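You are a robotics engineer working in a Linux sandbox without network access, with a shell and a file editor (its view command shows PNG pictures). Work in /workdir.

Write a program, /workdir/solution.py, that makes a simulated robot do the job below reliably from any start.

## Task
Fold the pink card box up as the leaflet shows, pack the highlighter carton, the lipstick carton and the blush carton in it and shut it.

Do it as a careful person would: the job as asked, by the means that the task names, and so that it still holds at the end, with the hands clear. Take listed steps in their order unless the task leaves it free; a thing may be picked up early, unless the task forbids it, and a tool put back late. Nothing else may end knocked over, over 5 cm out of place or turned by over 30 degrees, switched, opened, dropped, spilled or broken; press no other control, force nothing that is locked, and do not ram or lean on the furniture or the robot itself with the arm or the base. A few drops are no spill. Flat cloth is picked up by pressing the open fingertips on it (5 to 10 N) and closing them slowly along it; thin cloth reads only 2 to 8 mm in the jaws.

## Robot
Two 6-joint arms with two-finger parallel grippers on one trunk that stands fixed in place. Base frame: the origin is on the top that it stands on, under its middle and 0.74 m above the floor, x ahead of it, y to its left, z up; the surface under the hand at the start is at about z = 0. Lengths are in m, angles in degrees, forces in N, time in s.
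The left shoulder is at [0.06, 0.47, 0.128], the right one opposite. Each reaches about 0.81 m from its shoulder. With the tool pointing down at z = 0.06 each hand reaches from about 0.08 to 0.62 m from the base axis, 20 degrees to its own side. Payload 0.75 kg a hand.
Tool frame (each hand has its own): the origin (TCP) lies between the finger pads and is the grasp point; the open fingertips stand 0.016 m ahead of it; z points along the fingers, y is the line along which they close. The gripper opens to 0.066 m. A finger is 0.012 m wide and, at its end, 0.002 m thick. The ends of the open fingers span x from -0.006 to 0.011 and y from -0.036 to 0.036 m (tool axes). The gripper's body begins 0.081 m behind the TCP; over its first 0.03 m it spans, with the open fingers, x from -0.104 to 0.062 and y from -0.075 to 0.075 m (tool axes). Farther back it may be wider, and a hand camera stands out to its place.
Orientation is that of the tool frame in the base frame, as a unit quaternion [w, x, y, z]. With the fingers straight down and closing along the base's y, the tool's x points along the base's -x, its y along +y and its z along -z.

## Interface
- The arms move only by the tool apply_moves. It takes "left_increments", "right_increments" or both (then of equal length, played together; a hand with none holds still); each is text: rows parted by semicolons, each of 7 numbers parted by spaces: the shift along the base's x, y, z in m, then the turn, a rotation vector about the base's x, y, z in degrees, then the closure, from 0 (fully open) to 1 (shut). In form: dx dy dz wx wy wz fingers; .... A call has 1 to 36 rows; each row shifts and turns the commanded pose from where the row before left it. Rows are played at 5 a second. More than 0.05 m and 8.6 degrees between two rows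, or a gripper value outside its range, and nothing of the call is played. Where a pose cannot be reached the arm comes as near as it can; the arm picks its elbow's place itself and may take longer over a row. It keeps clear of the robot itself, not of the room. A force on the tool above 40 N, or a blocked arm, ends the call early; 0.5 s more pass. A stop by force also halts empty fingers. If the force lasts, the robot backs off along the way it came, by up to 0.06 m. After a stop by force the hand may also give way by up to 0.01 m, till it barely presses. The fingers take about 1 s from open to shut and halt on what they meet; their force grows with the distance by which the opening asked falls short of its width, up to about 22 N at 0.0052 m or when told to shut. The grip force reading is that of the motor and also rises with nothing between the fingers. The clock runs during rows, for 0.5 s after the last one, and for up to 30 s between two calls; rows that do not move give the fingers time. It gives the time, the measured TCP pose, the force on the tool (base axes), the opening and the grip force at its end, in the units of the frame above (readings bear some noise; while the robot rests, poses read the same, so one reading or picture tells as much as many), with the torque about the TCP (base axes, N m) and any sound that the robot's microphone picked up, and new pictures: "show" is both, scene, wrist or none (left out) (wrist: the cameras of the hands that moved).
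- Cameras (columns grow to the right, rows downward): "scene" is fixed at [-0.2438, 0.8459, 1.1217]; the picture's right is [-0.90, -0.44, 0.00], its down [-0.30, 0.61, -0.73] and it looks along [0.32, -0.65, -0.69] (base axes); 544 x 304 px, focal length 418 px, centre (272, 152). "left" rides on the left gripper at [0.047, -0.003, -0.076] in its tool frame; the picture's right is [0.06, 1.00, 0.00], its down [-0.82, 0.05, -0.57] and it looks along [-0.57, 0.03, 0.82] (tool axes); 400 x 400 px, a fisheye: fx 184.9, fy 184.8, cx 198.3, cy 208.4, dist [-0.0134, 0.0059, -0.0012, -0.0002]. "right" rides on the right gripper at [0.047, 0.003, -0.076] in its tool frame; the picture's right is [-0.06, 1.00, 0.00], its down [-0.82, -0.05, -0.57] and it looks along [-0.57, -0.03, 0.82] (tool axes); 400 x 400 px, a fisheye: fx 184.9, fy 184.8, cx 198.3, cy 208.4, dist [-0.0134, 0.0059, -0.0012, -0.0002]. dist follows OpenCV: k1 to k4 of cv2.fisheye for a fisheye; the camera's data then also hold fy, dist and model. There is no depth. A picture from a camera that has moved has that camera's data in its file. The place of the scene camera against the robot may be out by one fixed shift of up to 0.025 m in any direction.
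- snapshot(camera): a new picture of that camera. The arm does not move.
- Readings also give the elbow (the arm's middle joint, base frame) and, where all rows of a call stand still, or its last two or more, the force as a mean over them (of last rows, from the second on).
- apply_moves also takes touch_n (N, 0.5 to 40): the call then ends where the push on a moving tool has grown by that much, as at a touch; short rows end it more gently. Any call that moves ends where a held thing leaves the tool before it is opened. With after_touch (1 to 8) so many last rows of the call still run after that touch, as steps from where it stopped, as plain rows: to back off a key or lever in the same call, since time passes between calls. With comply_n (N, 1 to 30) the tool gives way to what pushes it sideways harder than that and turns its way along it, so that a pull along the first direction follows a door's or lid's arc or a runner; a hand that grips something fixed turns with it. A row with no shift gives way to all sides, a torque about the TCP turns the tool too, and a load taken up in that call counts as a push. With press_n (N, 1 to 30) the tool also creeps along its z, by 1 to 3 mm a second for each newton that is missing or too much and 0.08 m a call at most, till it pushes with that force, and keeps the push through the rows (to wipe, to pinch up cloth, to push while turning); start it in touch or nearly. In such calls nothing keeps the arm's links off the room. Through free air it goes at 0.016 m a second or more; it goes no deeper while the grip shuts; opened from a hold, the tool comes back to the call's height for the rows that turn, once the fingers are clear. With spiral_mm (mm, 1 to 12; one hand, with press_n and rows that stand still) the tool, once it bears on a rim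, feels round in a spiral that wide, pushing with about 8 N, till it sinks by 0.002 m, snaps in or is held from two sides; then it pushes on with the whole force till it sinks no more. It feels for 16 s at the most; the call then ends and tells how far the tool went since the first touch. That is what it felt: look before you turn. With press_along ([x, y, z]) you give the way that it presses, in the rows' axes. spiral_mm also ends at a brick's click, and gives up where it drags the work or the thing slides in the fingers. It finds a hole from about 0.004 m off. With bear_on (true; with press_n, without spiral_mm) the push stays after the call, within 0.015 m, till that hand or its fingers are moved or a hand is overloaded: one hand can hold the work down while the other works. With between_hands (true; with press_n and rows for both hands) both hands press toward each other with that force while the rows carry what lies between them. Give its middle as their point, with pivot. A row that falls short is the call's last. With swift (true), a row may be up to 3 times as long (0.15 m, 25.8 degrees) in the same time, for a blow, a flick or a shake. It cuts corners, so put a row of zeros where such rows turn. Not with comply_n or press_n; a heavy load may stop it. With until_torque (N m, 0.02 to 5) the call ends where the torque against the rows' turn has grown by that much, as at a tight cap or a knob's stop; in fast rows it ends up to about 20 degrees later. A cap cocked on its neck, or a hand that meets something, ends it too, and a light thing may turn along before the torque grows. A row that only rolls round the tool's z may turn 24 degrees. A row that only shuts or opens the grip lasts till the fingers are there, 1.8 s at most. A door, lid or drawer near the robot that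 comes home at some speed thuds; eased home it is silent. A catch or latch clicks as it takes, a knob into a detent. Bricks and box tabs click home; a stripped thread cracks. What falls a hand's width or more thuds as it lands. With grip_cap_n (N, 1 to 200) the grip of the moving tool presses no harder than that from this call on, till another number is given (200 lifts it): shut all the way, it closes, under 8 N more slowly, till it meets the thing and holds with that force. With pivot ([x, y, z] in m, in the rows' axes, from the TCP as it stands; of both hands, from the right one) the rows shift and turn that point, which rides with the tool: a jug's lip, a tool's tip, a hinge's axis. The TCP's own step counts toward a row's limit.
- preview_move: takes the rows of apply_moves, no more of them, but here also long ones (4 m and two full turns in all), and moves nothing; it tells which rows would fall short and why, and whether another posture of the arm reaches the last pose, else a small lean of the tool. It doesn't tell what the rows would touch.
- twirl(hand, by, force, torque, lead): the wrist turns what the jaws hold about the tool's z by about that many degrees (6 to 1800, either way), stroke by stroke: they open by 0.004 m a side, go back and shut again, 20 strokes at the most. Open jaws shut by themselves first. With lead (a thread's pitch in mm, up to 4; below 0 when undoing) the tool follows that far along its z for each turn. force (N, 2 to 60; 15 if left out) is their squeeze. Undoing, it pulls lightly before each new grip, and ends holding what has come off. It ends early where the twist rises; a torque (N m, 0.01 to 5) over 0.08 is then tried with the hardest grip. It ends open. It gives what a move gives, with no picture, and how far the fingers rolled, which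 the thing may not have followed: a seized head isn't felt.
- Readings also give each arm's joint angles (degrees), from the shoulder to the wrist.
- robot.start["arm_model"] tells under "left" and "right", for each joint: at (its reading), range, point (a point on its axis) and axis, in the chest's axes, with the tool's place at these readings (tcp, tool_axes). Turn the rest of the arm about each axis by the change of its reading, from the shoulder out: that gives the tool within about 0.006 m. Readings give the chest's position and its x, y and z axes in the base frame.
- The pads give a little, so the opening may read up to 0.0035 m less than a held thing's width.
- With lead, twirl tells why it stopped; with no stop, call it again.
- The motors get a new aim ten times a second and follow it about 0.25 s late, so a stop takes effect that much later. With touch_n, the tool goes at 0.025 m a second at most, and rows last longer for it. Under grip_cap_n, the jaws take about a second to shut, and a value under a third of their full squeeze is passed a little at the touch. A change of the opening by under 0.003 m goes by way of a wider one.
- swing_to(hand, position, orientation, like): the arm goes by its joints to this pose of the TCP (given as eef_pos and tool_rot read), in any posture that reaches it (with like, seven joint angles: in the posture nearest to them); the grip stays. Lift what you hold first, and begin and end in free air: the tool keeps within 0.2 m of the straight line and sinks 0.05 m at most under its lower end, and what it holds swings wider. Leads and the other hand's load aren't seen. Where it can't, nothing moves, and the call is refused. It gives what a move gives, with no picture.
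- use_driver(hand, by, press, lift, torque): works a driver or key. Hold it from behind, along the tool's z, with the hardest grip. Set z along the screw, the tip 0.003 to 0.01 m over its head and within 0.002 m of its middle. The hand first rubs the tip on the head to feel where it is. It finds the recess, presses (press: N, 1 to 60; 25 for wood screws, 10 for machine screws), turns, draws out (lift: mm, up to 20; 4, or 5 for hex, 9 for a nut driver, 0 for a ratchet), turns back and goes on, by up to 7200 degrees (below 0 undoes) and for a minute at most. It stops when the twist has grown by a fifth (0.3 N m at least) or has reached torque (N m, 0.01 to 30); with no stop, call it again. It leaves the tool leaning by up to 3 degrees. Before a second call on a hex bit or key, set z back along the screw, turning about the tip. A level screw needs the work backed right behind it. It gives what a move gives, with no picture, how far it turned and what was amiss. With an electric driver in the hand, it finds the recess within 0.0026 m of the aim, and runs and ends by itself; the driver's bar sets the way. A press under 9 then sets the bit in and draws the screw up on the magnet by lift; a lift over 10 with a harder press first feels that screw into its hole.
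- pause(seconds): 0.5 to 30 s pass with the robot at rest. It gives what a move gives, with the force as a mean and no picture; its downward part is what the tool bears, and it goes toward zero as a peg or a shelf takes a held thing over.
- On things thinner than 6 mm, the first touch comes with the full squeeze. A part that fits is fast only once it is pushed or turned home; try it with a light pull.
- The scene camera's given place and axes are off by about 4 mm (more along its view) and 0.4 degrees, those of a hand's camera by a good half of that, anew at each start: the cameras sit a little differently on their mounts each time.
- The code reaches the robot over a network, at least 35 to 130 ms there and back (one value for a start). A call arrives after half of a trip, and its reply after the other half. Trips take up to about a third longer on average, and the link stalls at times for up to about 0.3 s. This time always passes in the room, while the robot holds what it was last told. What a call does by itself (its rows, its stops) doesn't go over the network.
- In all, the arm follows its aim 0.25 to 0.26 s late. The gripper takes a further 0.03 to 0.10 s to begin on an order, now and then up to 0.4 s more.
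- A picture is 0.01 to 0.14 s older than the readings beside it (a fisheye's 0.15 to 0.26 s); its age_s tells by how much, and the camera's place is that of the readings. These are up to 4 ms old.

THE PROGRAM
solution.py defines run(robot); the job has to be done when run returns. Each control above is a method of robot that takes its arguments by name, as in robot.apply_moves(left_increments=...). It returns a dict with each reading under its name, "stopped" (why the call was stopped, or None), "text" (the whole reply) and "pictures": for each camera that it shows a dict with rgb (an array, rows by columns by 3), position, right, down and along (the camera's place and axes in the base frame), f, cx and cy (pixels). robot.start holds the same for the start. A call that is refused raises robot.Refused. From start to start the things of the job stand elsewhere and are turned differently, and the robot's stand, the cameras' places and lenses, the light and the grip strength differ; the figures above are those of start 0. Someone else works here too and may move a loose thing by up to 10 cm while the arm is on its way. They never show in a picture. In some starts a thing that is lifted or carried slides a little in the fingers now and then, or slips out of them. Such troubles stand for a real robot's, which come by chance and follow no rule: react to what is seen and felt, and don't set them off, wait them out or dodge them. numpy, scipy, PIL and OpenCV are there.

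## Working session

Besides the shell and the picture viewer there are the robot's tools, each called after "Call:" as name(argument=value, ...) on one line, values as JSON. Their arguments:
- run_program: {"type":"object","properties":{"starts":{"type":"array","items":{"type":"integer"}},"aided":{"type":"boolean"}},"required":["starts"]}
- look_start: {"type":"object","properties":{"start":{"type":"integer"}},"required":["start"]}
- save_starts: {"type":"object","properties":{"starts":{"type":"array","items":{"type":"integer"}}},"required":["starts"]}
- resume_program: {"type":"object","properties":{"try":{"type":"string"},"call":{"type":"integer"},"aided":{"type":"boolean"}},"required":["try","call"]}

Start 0 reads:
time: 0.0
left_eef_pos: [0.3961, 0.4707, 0.2462]
left_tool_rot: [-0.006, 0.0, 1.0, 0.0]
left_contact_force: [0.0, 0.6, 0.9]
left_torque: [-0.01, 0.0, 0.0]
left_opening: 0.066
left_gripper_force: 0.1
left_joint angles: [-0.1, -3.9, 0.0, 91.1, 0.0, 93.5, -0.2]
left_elbow: [0.0991, 0.47, 0.4309]
right_eef_pos: [0.3484, -0.4828, 0.2512]
right_tool_rot: [-0.005, 0.0, 1.0, 0.001]
right_contact_force: [0.4, 0.2, -0.2]
right_torque: [0.01, 0.02, -0.04]
right_opening: 0.066
right_gripper_force: 0.0
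right_joint angles: [-2.6, -12.9, 0.0, 99.6, 0.0, 94.0, -2.6]
right_elbow: [0.0511, -0.47, 0.4339]
chest position: [0.0, -0.0001, 0.128]
chest axes: [[1.0, 0.0004, 0.0], [-0.0004, 1.0, 0.0], [0.0, 0.0, 1.0]]
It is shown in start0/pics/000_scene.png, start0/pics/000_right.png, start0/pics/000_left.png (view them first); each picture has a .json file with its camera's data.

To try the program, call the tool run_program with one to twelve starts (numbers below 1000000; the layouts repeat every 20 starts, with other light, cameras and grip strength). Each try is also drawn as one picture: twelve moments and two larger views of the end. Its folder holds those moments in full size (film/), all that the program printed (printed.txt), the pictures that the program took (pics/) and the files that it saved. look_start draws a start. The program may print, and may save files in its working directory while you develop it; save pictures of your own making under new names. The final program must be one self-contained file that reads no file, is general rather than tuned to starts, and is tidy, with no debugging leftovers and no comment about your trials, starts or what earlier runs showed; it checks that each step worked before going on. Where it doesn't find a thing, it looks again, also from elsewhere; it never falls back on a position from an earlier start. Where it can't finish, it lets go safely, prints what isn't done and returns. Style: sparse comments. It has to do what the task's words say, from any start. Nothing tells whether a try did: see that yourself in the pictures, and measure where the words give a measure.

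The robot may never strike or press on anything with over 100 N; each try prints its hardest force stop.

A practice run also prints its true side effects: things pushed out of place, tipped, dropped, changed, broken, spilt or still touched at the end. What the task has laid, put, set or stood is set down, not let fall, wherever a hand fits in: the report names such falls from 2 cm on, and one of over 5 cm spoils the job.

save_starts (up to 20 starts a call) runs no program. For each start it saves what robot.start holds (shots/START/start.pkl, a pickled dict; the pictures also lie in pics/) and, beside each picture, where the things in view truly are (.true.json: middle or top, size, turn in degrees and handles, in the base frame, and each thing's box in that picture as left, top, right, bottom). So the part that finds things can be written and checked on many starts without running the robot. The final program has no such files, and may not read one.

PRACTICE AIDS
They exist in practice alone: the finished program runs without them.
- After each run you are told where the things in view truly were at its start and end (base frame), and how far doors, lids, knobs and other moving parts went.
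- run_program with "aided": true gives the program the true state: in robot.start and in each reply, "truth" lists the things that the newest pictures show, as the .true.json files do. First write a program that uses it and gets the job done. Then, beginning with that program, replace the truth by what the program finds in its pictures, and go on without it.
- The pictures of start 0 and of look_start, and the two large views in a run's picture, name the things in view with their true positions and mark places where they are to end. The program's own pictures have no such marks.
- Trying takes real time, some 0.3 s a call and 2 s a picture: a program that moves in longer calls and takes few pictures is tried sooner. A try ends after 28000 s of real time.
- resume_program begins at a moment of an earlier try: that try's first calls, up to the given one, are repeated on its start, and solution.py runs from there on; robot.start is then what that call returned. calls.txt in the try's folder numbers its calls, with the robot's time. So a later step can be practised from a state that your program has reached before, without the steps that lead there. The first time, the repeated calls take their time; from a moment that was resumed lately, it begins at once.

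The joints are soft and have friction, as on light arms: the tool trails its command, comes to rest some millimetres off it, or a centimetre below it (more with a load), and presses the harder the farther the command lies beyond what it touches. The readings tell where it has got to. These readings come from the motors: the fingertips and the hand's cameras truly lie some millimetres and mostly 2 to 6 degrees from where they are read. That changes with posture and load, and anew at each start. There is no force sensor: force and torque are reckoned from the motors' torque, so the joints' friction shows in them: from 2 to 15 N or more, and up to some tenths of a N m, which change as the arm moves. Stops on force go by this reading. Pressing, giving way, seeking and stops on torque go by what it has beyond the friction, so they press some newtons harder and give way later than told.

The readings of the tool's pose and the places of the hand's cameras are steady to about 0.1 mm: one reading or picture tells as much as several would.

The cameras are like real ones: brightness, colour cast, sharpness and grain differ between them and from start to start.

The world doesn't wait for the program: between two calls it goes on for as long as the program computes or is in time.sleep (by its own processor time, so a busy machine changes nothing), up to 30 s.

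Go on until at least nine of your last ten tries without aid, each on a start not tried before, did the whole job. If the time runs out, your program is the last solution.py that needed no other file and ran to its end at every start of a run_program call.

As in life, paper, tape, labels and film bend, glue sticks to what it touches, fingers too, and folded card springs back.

```bash
cd /workdir && ls -laR . | head -50 && cat start0/pics/*.json; nproc; free -g; python3 -V
```

```text
.:
total 16
drwxr-xr-x  4 agent agent 4096 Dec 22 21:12 .
drwxr-xr-x 22 root  root  4096 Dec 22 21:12 ..
drwxr-xr-x  2 agent agent 4096 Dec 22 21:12 pics
drwxr-xr-x  3 agent agent 4096 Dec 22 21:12 start0

./pics:
total 8
drwxr-xr-x 2 agent agent 4096 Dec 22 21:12 .
drwxr-xr-x 4 agent agent 4096 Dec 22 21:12 ..

./start0:
total 12
drwxr-xr-x 3 agent agent 4096 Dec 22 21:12 .
drwxr-xr-x 4 agent agent 4096 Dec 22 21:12 ..
drwxr-xr-x 2 agent agent 4096 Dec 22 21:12 pics

./start0/pics:
total 680
drwxr-xr-x 2 agent agent   4096 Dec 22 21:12 .
drwxr-xr-x 3 agent agent   4096 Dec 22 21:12 ..
-rw-r--r-- 1 agent agent    275 Jan  1  1970 000_left.json
-rw-r--r-- 1 agent agent 203738 Jan  1  1970 000_left.png
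-rw-r--r-- 1 agent agent    276 Jan  1  1970 000_right.json
-rw-r--r-- 1 agent agent 233420 Jan  1  1970 000_right.png
-rw-r--r-- 1 agent agent    198 Jan  1  1970 000_scene.json
-rw-r--r-- 1 agent agent 235596 Jan  1  1970 000_scene.png
{"position": [0.3503, 0.468, 0.3225], "right": [-0.0605, 0.9982, -0.0015], "down": [0.8238, 0.0508, 0.5646], "along": [0.5636, 0.033, -0.8253], "f": 184.9, "cx": 198.3, "cy": 208.4, "fy": 184.8, "dist": [-0.0134, 0.0059, -0.0012, -0.0002], "model": "fisheye", "age_s": 0.225}{"position": [0.302, -0.4794, 0.328], "right": [0.0602, 0.9982, -0.0016], "down": [0.8229, -0.0487, 0.566], "along": [0.5649, -0.0354, -0.8244], "f": 184.9, "cx": 198.3, "cy": 208.4, "fy": 184.8, "dist": [-0.0134, 0.0059, -0.0012, -0.0002], "model": "fisheye", "age_s": 0.194}{"position": [-0.2438, 0.8459, 1.1217], "right": [-0.8956, -0.4449, 0.0], "down": [-0.3049, 0.6138, -0.7282], "along": [0.324, -0.6522, -0.6853], "f": 417.6, "cx": 272.0, "cy": 152.0, "age_s": 0.03}2
               total        used        free      shared  buff/cache   available
Mem:               3           0           3           0           0           3
Swap:              0           0           0
Python 3.13.15
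```

View /workdir/start0/pics/000_scene.png

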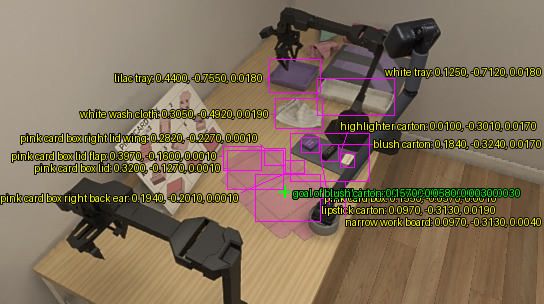

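View /workdir/start0/pics/000_right.png

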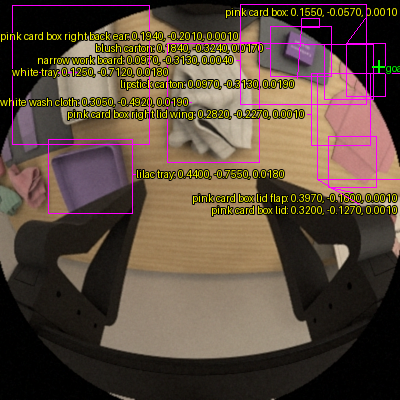

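View /workdir/start0/pics/000_left.png

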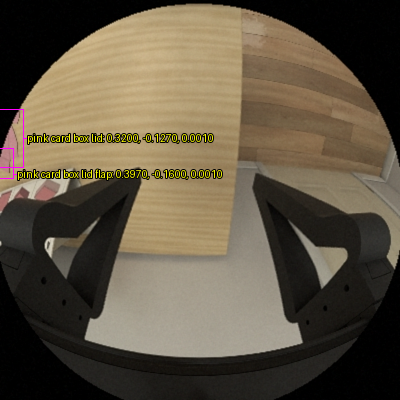

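Call:
save_starts(starts=[0,1,2,3,4,5,6,7,8,9,10,11,12,13,14,15,16,17,18,19])

```text
shots/0: start.pkl, pics/000_scene.true.json, pics/000_right.true.json, pics/000_left.true.json
shots/1: start.pkl, pics/000_scene.true.json, pics/000_right.true.json, pics/000_left.true.json
shots/2: start.pkl, pics/000_scene.true.json, pics/000_right.true.json, pics/000_left.true.json
shots/3: start.pkl, pics/000_scene.true.json, pics/000_right.true.json, pics/000_left.true.json
shots/4: start.pkl, pics/000_scene.true.json, pics/000_right.true.json, pics/000_left.true.json
shots/5: start.pkl, pics/000_scene.true.json, pics/000_right.true.json, pics/000_left.true.json
shots/6: start.pkl, pics/000_scene.true.json, pics/000_right.true.json, pics/000_left.true.json
shots/7: start.pkl, pics/000_scene.true.json, pics/000_right.true.json, pics/000_left.true.json
shots/8: start.pkl, pics/000_scene.true.json, pics/000_right.true.json, pics/000_left.true.json
shots/9: start.pkl, pics/000_scene.true.json, pics/000_right.true.json, pics/000_left.true.json
shots/10: start.pkl, pics/000_scene.true.json, pics/000_right.true.json, pics/000_left.true.json
shots/11: start.pkl, pics/000_scene.true.json, pics/000_right.true.json, pics/000_left.true.json
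shots/12: start.pkl, pics/000_scene.true.json, pics/000_right.true.json, pics/000_left.true.json
shots/13: start.pkl, pics/000_scene.true.json, pics/000_right.true.json, pics/000_left.true.json
shots/14: start.pkl, pics/000_scene.true.json, pics/000_right.true.json, pics/000_left.true.json
shots/15: start.pkl, pics/000_scene.true.json, pics/000_right.true.json, pics/000_left.true.json
shots/16: start.pkl, pics/000_scene.true.json, pics/000_right.true.json, pics/000_left.true.json
shots/17: start.pkl, pics/000_scene.true.json, pics/000_right.true.json, pics/000_left.true.json
shots/18: start.pkl, pics/000_scene.true.json, pics/000_right.true.json, pics/000_left.true.json
shots/19: start.pkl, pics/000_scene.true.json, pics/000_right.true.json, pics/000_left.true.json
```

```bash
cd /workdir && ls shots/0 shots/0/pics; python3 -c "
import json,pickle
d=json.load(open('shots/0/pics/000_scene.true.json'))
print(type(d))
for x in (d if isinstance(d,list) else d.items()): print(x)
s=pickle.load(open('shots/0/start.pkl','rb'))
for k,v in s.items():
    if k!='pictures': print(k,v)
for k,v in s['pictures'].items(): print(k,{a:(b if a!='rgb' else b.shape) for a,b in v.items()})
"; pip list 2>/dev/null
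```

```text
shots/0:
pics
start.pkl

shots/0/pics:
000_left.json
000_left.png
000_left.true.json
000_right.json
000_right.png
000_right.true.json
000_scene.json
000_scene.png
000_scene.true.json
<class 'dict'>
('time_s', 0.0)
('things', [{'name': 'pink card box', 'centre': [0.155, -0.057, 0.001], 'size': [0.182, 0.131, 0.002], 'yaw': -113.0, 'tilt': 0, 'foot_top_z': [0.0, 0.003], 'box': [255, 174, 320, 221]}, {'name': 'highlighter carton', 'centre': [0.01, -0.301, 0.017], 'size': [0.056, 0.056, 0.018], 'yaw': -92.0, 'tilt': 0, 'foot_top_z': [0.008, 0.026], 'box': [340, 153, 354, 167]}, {'name': 'pink card box inside', 'top': [0.157, -0.058, 0.003], 'size': [0.156, 0.096], 'yaw': -113.0}, {'name': 'lipstick carton', 'centre': [0.097, -0.313, 0.019], 'size': [0.08, 0.024, 0.022], 'yaw': -103.0, 'tilt': 0, 'foot_top_z': [0.008, 0.03], 'box': [321, 144, 338, 161]}, {'name': 'blush carton', 'centre': [0.184, -0.324, 0.017], 'size': [0.05, 0.05, 0.018], 'yaw': -106.0, 'tilt': 0, 'foot_top_z': [0.008, 0.026], 'box': [301, 137, 319, 152]}, {'name': 'white wash cloth', 'centre': [0.305, -0.492, 0.019], 'corners': [[0.206, -0.516, 0.021], [0.371, -0.555, 0.003], [0.378, -0.417, 0.013], [0.194, -0.448, 0.016]], 'top_z': 0.082, 'own_corners': [[0.378, -0.444, 0.003], [0.371, -0.555, 0.003], [0.236, -0.451, 0.003], [0.378, -0.417, 0.013]], 'lies_open': 0.36, 'box': [275, 98, 322, 128]}, {'name': 'pink card box right lid wing', 'centre': [0.282, -0.227, 0.001], 'handles': [[0.287, -0.248, 0.001]], 'moves': 'turns', 'axis': [-0.92, 0.39, 0.0], 'pivot': [0.287, -0.208, 0.001], 'now': 0.0, 'shut_open': [90.0, 0.0], 'box': [264, 148, 285, 165]}, {'name': 'lilac tray', 'centre': [0.44, -0.755, 0.018], 'size': [0.19, 0.19, 0.035], 'yaw': -90.0, 'tilt': 0, 'foot_top_z': [0.0, 0.035], 'box':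 [269, 59, 320, 92]}, {'name': 'narrow work board', 'centre': [0.097, -0.313, 0.004], 'size': [0.14, 0.28, 0.008], 'yaw': -98.0, 'tilt': 0, 'foot_top_z': [0.0, 0.008], 'box': [290, 133, 369, 181]}, {'name': 'white tray', 'centre': [0.125, -0.712, 0.018], 'size': [0.125, 0.32, 0.035], 'yaw': -90.0, 'tilt': 0, 'foot_top_z': [0.0, 0.035], 'box': [317, 78, 394, 115]}, {'name': 'pink card box right back ear', 'centre': [0.194, -0.201, 0.001], 'handles': [[0.215, -0.206, 0.001]], 'moves': 'turns', 'axis': [-0.39, -0.92, 0.0], 'pivot': [0.167, -0.19, 0.001], 'now': 0.0, 'shut_open': [90.0, 0.0], 'box': [285, 160, 304, 173]}, {'name': 'pink card box lid flap', 'centre': [0.397, -0.16, 0.001], 'handles': [[0.411, -0.166, 0.001]], 'moves': 'turns', 'axis': [-0.39, -0.92, 0.0], 'pivot': [0.377, -0.151, 0.001], 'now': 0.0, 'shut_open': [90.0, 0.0], 'box': [223, 146, 261, 170]}, {'name': 'pink card box lid', 'centre': [0.32, -0.127, 0.001], 'moves': 'turns', 'axis': [-0.39, -0.92, 0.0], 'pivot': [0.264, -0.103, 0.001], 'now': -0.0, 'shut_open': [90.0, 0.0], 'box': [227, 150, 283, 189]}])
stopped None
text time: 0.0
left_eef_pos: [0.3961, 0.4707, 0.2462]
left_tool_rot: [-0.006, 0.0, 1.0, 0.0]
left_contact_force: [0.0, 0.6, 0.9]
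left_torque: [-0.01, 0.0, 0.0]
left_opening: 0.066
left_gripper_force: 0.1
left_joint angles: [-0.1, -3.9, 0.0, 91.1, 0.0, 93.5, -0.2]
left_elbow: [0.0991, 0.47, 0.4309]
right_eef_pos: [0.3484, -0.4828, 0.2512]
right_tool_rot: [-0.005, 0.0, 1.0, 0.001]
right_contact_force: [0.4, 0.2, -0.2]
right_torque: [0.01, 0.02, -0.04]
right_opening: 0.066
right_gripper_force: 0.0
right_joint angles: [-2.6, -12.9, 0.0, 99.6, 0.0, 94.0, -2.6]
right_elbow: [0.0511, -0.47, 0.4339]
chest position: [0.0, -0.0001, 0.128]
chest axes: [[1.0, 0.0004, 0.0], [-0.0004, 1.0, 0.0], [0.0, 0.0, 1.0]]
time 0.0
left_eef_pos [0.3961, 0.4707, 0.2462]
left_tool_rot [-0.006, 0.0, 1.0, 0.0]
left_contact_force [0.0, 0.6, 0.9]
left_torque [-0.01, 0.0, 0.0]
left_opening 0.066
left_gripper_force 0.1
left_joint angles [-0.1, -3.9, 0.0, 91.1, 0.0, 93.5, -0.2]
left_elbow [0.0991, 0.47, 0.4309]
right_eef_pos [0.3484, -0.4828, 0.2512]
right_tool_rot [-0.005, 0.0, 1.0, 0.001]
right_contact_force [0.4, 0.2, -0.2]
right_torque [0.01, 0.02, -0.04]
right_opening 0.066
right_gripper_force 0.0
right_joint angles [-2.6, -12.9, 0.0, 99.6, 0.0, 94.0, -2.6]
right_elbow [0.0511, -0.47, 0.4339]
chest position [0.0, -0.0001, 0.128]
chest axes [[1.0, 0.0004, 0.0], [-0.0004, 1.0, 0.0], [0.0, 0.0, 1.0]]
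arm_model {'left': {'at': [-0.13, -3.86, 0.0, 91.1, 0.01, 93.54, -0.16], 'range': [[-175.0, 175.0], [-104.0, 70.0], [0.0, 0.0], [2.0, 178.0], [-175.0, 175.0], [-105.0, 126.0], [-175.0, 175.0]], 'point': [[0.06, 0.47, -0.048], [0.06, 0.47, 0.0], [0.06, 0.47, 0.0], [0.0992, 0.4701, 0.3034], [0.299, 0.4706, 0.313], [0.3989, 0.4708, 0.3178], [0.3975, 0.4708, 0.2131]], 'axis': [[0.0, 0.0, -1.0], [-0.0023, 1.0, 0.0], [0.0, 0.0, 0.0], [-0.0023, 1.0, 0.0], [-0.9988, -0.0023, -0.0482], [-0.0023, 1.0, -0.0003], [0.0136, 0.0003, 0.9999]], 'slides': [False, False, False, False, False, False, False], 'tcp': [0.3962, 0.4707, 0.1181], 'tool_axes': [[-0.9999, -0.0003, 0.0128], [-0.0003, 1.0, -0.0003], [-0.0128, -0.0003, -0.9999]]}, 'right': {'at': [-2.59, -12.87, 0.0, 99.56, 0.04, 94.0, -2.6], 'range': [[-175.0, 175.0], [-104.0, 70.0], [0.0, 0.0], [2.0, 178.0], [-175.0, 175.0], [-105.0, 126.0], [-175.0, 175.0]], 'point': [[0.06, -0.47, -0.048], [0.06, -0.47, 0.0], [0.06, -0.47, 0.0], [0.0512, -0.4696, 0.3058], [0.2507, -0.4786, 0.3173], [0.3504, -0.4831, 0.3231], [0.3492, -0.483, 0.2184]], 'axis': [[0.0, 0.0, 1.0], [0.0451, 0.999, 0.0], [0.0, 0.0, 0.0], [0.0451, 0.999, 0.0], [0.9973, -0.0451, 0.0578], [0.0451, 0.999, 0.0007], [-0.0119, 0.0013, -0.9999]], 'slides': [False, False, False, False, False, False, False], 'tcp': [0.3481, -0.4829, 0.1234], 'tool_axes': [[-0.9999, 0.0006, 0.0111], [0.0006, 1.0, 0.0013], [-0.0111, 0.0013, -0.9999]]}}
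scene {'position': array([-0.2438,  0.8459,  1.1217]), 'right': array([-0.8956, -0.4449,  0.    ]), 'down': array([-0.3049,  0.6138, -0.7282]), 'along': array([ 0.324 , -0.6522, -0.6853]), 'f': 417.6, 'cx': 272.0, 'cy': 152.0, 'age_s': 0.03, 'rgb': (304, 544, 3)}
right {'position': array([ 0.302 , -0.4794,  0.328 ]), 'right': array([ 0.0602,  0.9982, -0.0016]), 'down': array([ 0.8229, -0.0487,  0.566 ]), 'along': array([ 0.5649, -0.0354, -0.8244]), 'f': 184.9, 'cx': 198.3, 'cy': 208.4, 'fy': 184.8, 'dist': array([-0.0134,  0.0059, -0.0012, -0.0002]), 'model': 'fisheye', 'age_s': 0.194, 'rgb': (400, 400, 3)}
left {'position': array([0.3503, 0.468 , 0.3225]), 'right': array([-0.0605,  0.9982, -0.0015]), 'down': array([0.8238, 0.0508, 0.5646]), 'along': array([ 0.5636,  0.033 , -0.8253]), 'f': 184.9, 'cx': 198.3, 'cy': 208.4, 'fy': 184.8, 'dist': array([-0.0134,  0.0059, -0.0012, -0.0002]), 'model': 'fisheye', 'age_s': 0.225, 'rgb': (400, 400, 3)}
```

```bash
cd /workdir && mkdir -p v tools && python3 -c "
import cv2,numpy as np
im=cv2.imread('shots/0/pics/000_scene.png')
cv2.imwrite('v/a.png',cv2.resize(im,None,fx=3,fy=3,interpolation=cv2.INTER_CUBIC))
ims=[cv2.imread(f'shots/{i}/pics/000_scene.png') for i in range(20)]
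for i,m in enumerate(ims): cv2.putText(m,str(i),(5,20),0,0.7,(0,255,255),2)
cv2.imwrite('v/b.png',np.vstack([np.hstack(ims[r*3:r*3+3]) for r in range(4)]))
ims.append(ims[0]*0)
cv2.imwrite('v/c.png',np.vstack([np.hstack(ims[r*3:r*3+3]) for r in range(4,7)]))
"; python3 -c "
import json
for i in range(20):
    T={}
    for c in ['scene','left','right']:
        for t in json.load(open(f'/workdir/shots/{i}/pics/000_{c}.true.json'))['things']: T[t['name']]=t
    print(i)
    for n,t in T.items(): print('   ',n,t.get('centre',t.get('top')),t.get('size'),t.get('yaw'),t.get('pivot',''),t.get('axis',''),t.get('handles',''),t.get('shut_open',''))
" > v/truth.txt; head -90 v/truth.txt; python3 -m pip list 2>/dev/null; python3 -c "import mujoco"; which gcc g++
```

```text
0
    pink card box [0.155, -0.057, 0.001] [0.182, 0.131, 0.002] -113.0    
    highlighter carton [0.01, -0.301, 0.017] [0.056, 0.056, 0.018] -92.0    
    pink card box inside [0.157, -0.058, 0.003] [0.156, 0.096] -113.0    
    lipstick carton [0.097, -0.313, 0.019] [0.08, 0.024, 0.022] -103.0    
    blush carton [0.184, -0.324, 0.017] [0.05, 0.05, 0.018] -106.0    
    white wash cloth [0.305, -0.492, 0.019] None None    
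    pink card box right lid wing [0.282, -0.227, 0.001] None None [0.287, -0.208, 0.001] [-0.92, 0.39, 0.0] [[0.287, -0.248, 0.001]] [90.0, 0.0]
    lilac tray [0.44, -0.755, 0.018] [0.19, 0.19, 0.035] -90.0    
    narrow work board [0.097, -0.313, 0.004] [0.14, 0.28, 0.008] -98.0    
    white tray [0.125, -0.712, 0.018] [0.125, 0.32, 0.035] -90.0    
    pink card box right back ear [0.194, -0.201, 0.001] None None [0.167, -0.19, 0.001] [-0.39, -0.92, 0.0] [[0.215, -0.206, 0.001]] [90.0, 0.0]
    pink card box lid flap [0.397, -0.16, 0.001] None None [0.377, -0.151, 0.001] [-0.39, -0.92, 0.0] [[0.411, -0.166, 0.001]] [90.0, 0.0]
    pink card box lid [0.32, -0.127, 0.001] None None [0.264, -0.103, 0.001] [-0.39, -0.92, 0.0]  [90.0, 0.0]
1
    pink card box [0.165, -0.074, 0.001] [0.182, 0.131, 0.002] -75.0    
    highlighter carton [0.281, -0.303, 0.017] [0.056, 0.056, 0.018] 101.0    
    pink card box inside [0.167, -0.074, 0.003] [0.156, 0.096] -75.0    
    lipstick carton [0.193, -0.311, 0.019] [0.08, 0.024, 0.022] 90.0    
    blush carton [0.105, -0.319, 0.017] [0.05, 0.05, 0.018] 87.0    
    narrow work board [0.193, -0.311, 0.004] [0.14, 0.28, 0.008] 95.0    
    pink card box right back ear [0.284, -0.164, 0.001] None None [0.256, -0.172, 0.001] [0.26, -0.97, 0.0] [[0.304, -0.154, 0.001]] [90.0, 0.0]
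    pink card box right side [0.196, -0.188, 0.001] None None [0.189, -0.163, 0.001] [-0.97, -0.26, 0.0]  [90.0, 0.0]
    white wash cloth [0.305, -0.492, 0.019] None None    
    pink card box right lid wing [0.369, -0.13, 0.001] None None [0.361, -0.112, 0.001] [-0.97, -0.26, 0.0] [[0.386, -0.144, 0.001]] [90.0, 0.0]
    pink card box right front ear [0.107, -0.212, 0.001] None None [0.135, -0.205, 0.001] [-0.26, 0.97, 0.0] [[0.084, -0.213, 0.001]] [90.0, 0.0]
    pink card box back wall [0.254, -0.051, 0.001] None None [0.229, -0.057, 0.001] [0.26, -0.97, 0.0]  [90.0, 0.0]
    pink card box lid [0.339, -0.028, 0.001] None None [0.279, -0.044, 0.001] [0.26, -0.97, 0.0]  [90.0, 0.0]
    pink card box front wall [0.076, -0.098, 0.001] None None [0.102, -0.091, 0.001] [-0.26, 0.97, 0.0]  [90.0, 0.0]
2
    pink card box [0.192, -0.033, 0.001] [0.182, 0.131, 0.002] -98.0    
    highlighter carton [0.066, -0.263, 0.017] [0.056, 0.056, 0.018] -83.0    
    pink card box inside [0.194, -0.034, 0.003] [0.156, 0.096] -98.0    
    lipstick carton [0.154, -0.261, 0.019] [0.08, 0.024, 0.022] -94.0    
    blush carton [0.242, -0.259, 0.017] [0.05, 0.05, 0.018] -97.0    
    white wash cloth [0.305, -0.442, 0.019] None None    
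    lilac tray [0.44, -0.705, 0.018] [0.19, 0.19, 0.035] -90.0    
    pink card box right lid wing [0.358, -0.165, 0.001] None None [0.358, -0.145, 0.001] [-0.99, 0.14, 0.0] [[0.369, -0.184, 0.001]] [90.0, 0.0]
    narrow work board [0.154, -0.261, 0.004] [0.14, 0.28, 0.008] -89.0    
    pink card box right back ear [0.266, -0.162, 0.001] None None [0.238, -0.159, 0.001] [-0.14, -0.99, 0.0] [[0.289, -0.161, 0.001]] [90.0, 0.0]
    white tray [0.125, -0.662, 0.018] [0.125, 0.32, 0.035] -90.0    
3
    pink card box [0.169, 0.031, 0.001] [0.182, 0.131, 0.002] -102.0    
    highlighter carton [0.059, -0.241, 0.017] [0.056, 0.056, 0.018] -84.0    
    pink card box inside [0.171, 0.031, 0.003] [0.156, 0.096] -102.0    
    lipstick carton [0.147, -0.242, 0.019] [0.08, 0.024, 0.022] -95.0    
    blush carton [0.235, -0.242, 0.017] [0.05, 0.05, 0.018] -98.0    
    pink card box back wall [0.259, 0.012, 0.001] None None [0.233, 0.018, 0.001] [-0.2, -0.98, 0.0]  [90.0, 0.0]
    pink card box lid [0.345, -0.005, 0.001] None None [0.285, 0.007, 0.001] [-0.2, -0.98, 0.0]  [90.0, 0.0]
    pink card box right back ear [0.235, -0.103, 0.001] None None [0.207, -0.097, 0.001] [-0.2, -0.98, 0.0] [[0.257, -0.103, 0.001]] [90.0, 0.0]
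    pink card box right lid wing [0.326, -0.111, 0.001] None None [0.327, -0.091, 0.001] [-0.98, 0.2, 0.0] [[0.335, -0.13, 0.001]] [90.0, 0.0]
    white wash cloth [0.305, -0.442, 0.019] None None    
    pink card box left back ear [0.282, 0.127, 0.001] None None [0.254, 0.134, 0.001] [-0.2, -0.98, 0.0] [[0.302, 0.113, 0.001]] [90.0, 0.0]
    pink card box left lid wing [0.37, 0.099, 0.001] None None [0.363, 0.08, 0.001] [0.98, -0.2, 0.0] [[0.386, 0.113, 0.001]] [90.0, 0.0]
    pink card box lid flap [0.426, -0.022, 0.001] None None [0.405, -0.018, 0.001] [-0.2, -0.98, 0.0] [[0.441, -0.025, 0.001]] [90.0, 0.0]
    pink card box right side [0.145, -0.084, 0.001] None None [0.151, -0.058, 0.001] [-0.98, 0.2, 0.0]  [90.0, 0.0]
    pink card box left side [0.193, 0.146, 0.001] None None [0.188, 0.12, 0.001] [0.98, -0.2, 0.0]  [90.0, 0.0]
    pink card box front wall [0.079, 0.05, 0.001] None None [0.105, 0.044, 0.001] [0.2, 0.98, 0.0]  [90.0, 0.0]
4
    pink card box [0.164, -0.012, 0.001] [0.182, 0.131, 0.002] -99.0    
    highlighter carton [0.029, -0.322, 0.017] [0.056, 0.056, 0.018] -84.0    
    pink card box inside [0.166, -0.012, 0.003] [0.156, 0.096] -99.0    
    lipstick carton [0.117, -0.322, 0.019] [0.08, 0.024, 0.022] -95.0    
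    blush carton [0.205, -0.322, 0.017] [0.05, 0.05, 0.018] -98.0    
    white wash cloth [0.305, -0.492, 0.019] None None    
    narrow work board [0.117, -0.322, 0.004] [0.14, 0.28, 0.008] -90.0    
    lilac tray [0.44, -0.755, 0.018] [0.19, 0.19, 0.035] -90.0    
    white tray [0.125, -0.712, 0.018] [0.125, 0.32, 0.035] -90.0    
    pink card box right lid wing [0.328, -0.147, 0.001] None None [0.328, -0.127, 0.001] [-0.99, 0.16, 0.0] [[0.338, -0.166, 0.001]] [90.0, 0.0]
5
    pink card box [0.189, -0.044, 0.001] [0.182, 0.131, 0.002] -112.0    
    highlighter carton [0.047, -0.306, 0.017] [0.056, 0.056, 0.018] -84.0    
    pink card box inside [0.191, -0.045, 0.003] [0.156, 0.096] -112.0    
    lipstick carton [0.135, -0.306, 0.019] [0.08, 0.024, 0.022] -95.0    
    blush carton [0.223, -0.307, 0.017] [0.05, 0.05, 0.018] -98.0    
    white wash cloth [0.305, -0.492, 0.019] None None    
    pink card box right lid wing [0.318, -0.213, 0.001] None None [0.323, -0.193, 0.001] [-0.92, 0.38, 0.0] [[0.323, -0.234, 0.001]] [90.0, 0.0]
    narrow work board [0.135, -0.306, 0.004] [0.14, 0.28, 0.008] -90.0    
    pink card box right back ear [0.229, -0.188, 0.001] None None [0.203, -0.178, 0.001] [-0.38, -0.92, 0.0] [[0.251, -0.192, 0.001]] [90.0, 0.0]
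    pink card box lid flap [0.432, -0.144, 0.001] None None [0.412, -0.136, 0.001] [-0.38, -0.92, 0.0] [[0.446, -0.15, 0.001]] [90.0, 0.0]
    pink card box lid [0.356, -0.113, 0.001] None None [0.299, -0.089, 0.001] [-0.38, -0.92, 0.0]  [90.0, 0.0]
    pink card box right side [0.145, -0.153, 0.001] None None [0.155, -0.129, 0.001] [-0.92, 0.38, 0.0]  [90.0, 0.0]
    white tray [0.125, -0.712, 0.018] [0.125, 0.32, 0.035] -90.0    
    pink card box back wall [0.275, -0.079, 0.001] None None [0.25, -0.069, 0.001] [-0.38, -0.92, 0.0]  [90.0, 0.0]
    lilac tray [0.44, -0.755, 0.018] [0.19, 0.19, 0.035] -90.0    
6
    pink card box [0.191, -0.034, 0.001] [0.182, 0.131, 0.002] -85.0    
    highlighter carton [0.19, -0.258, 0.017] [0.056, 0.056, 0.018] -78.0    
    pink card box inside [0.192, -0.034, 0.003] [0.156, 0.096] -85.0    
    lipstick carton [0.278, -0.248, 0.019] [0.08, 0.024, 0.022] -89.0    which: no gcc in (/usr/local/sbin:/usr/local/bin:/usr/sbin:/usr/bin:/sbin:/bin)
which: no g++ in (/usr/local/sbin:/usr/local/bin:/usr/sbin:/usr/bin:/sbin:/bin)
```

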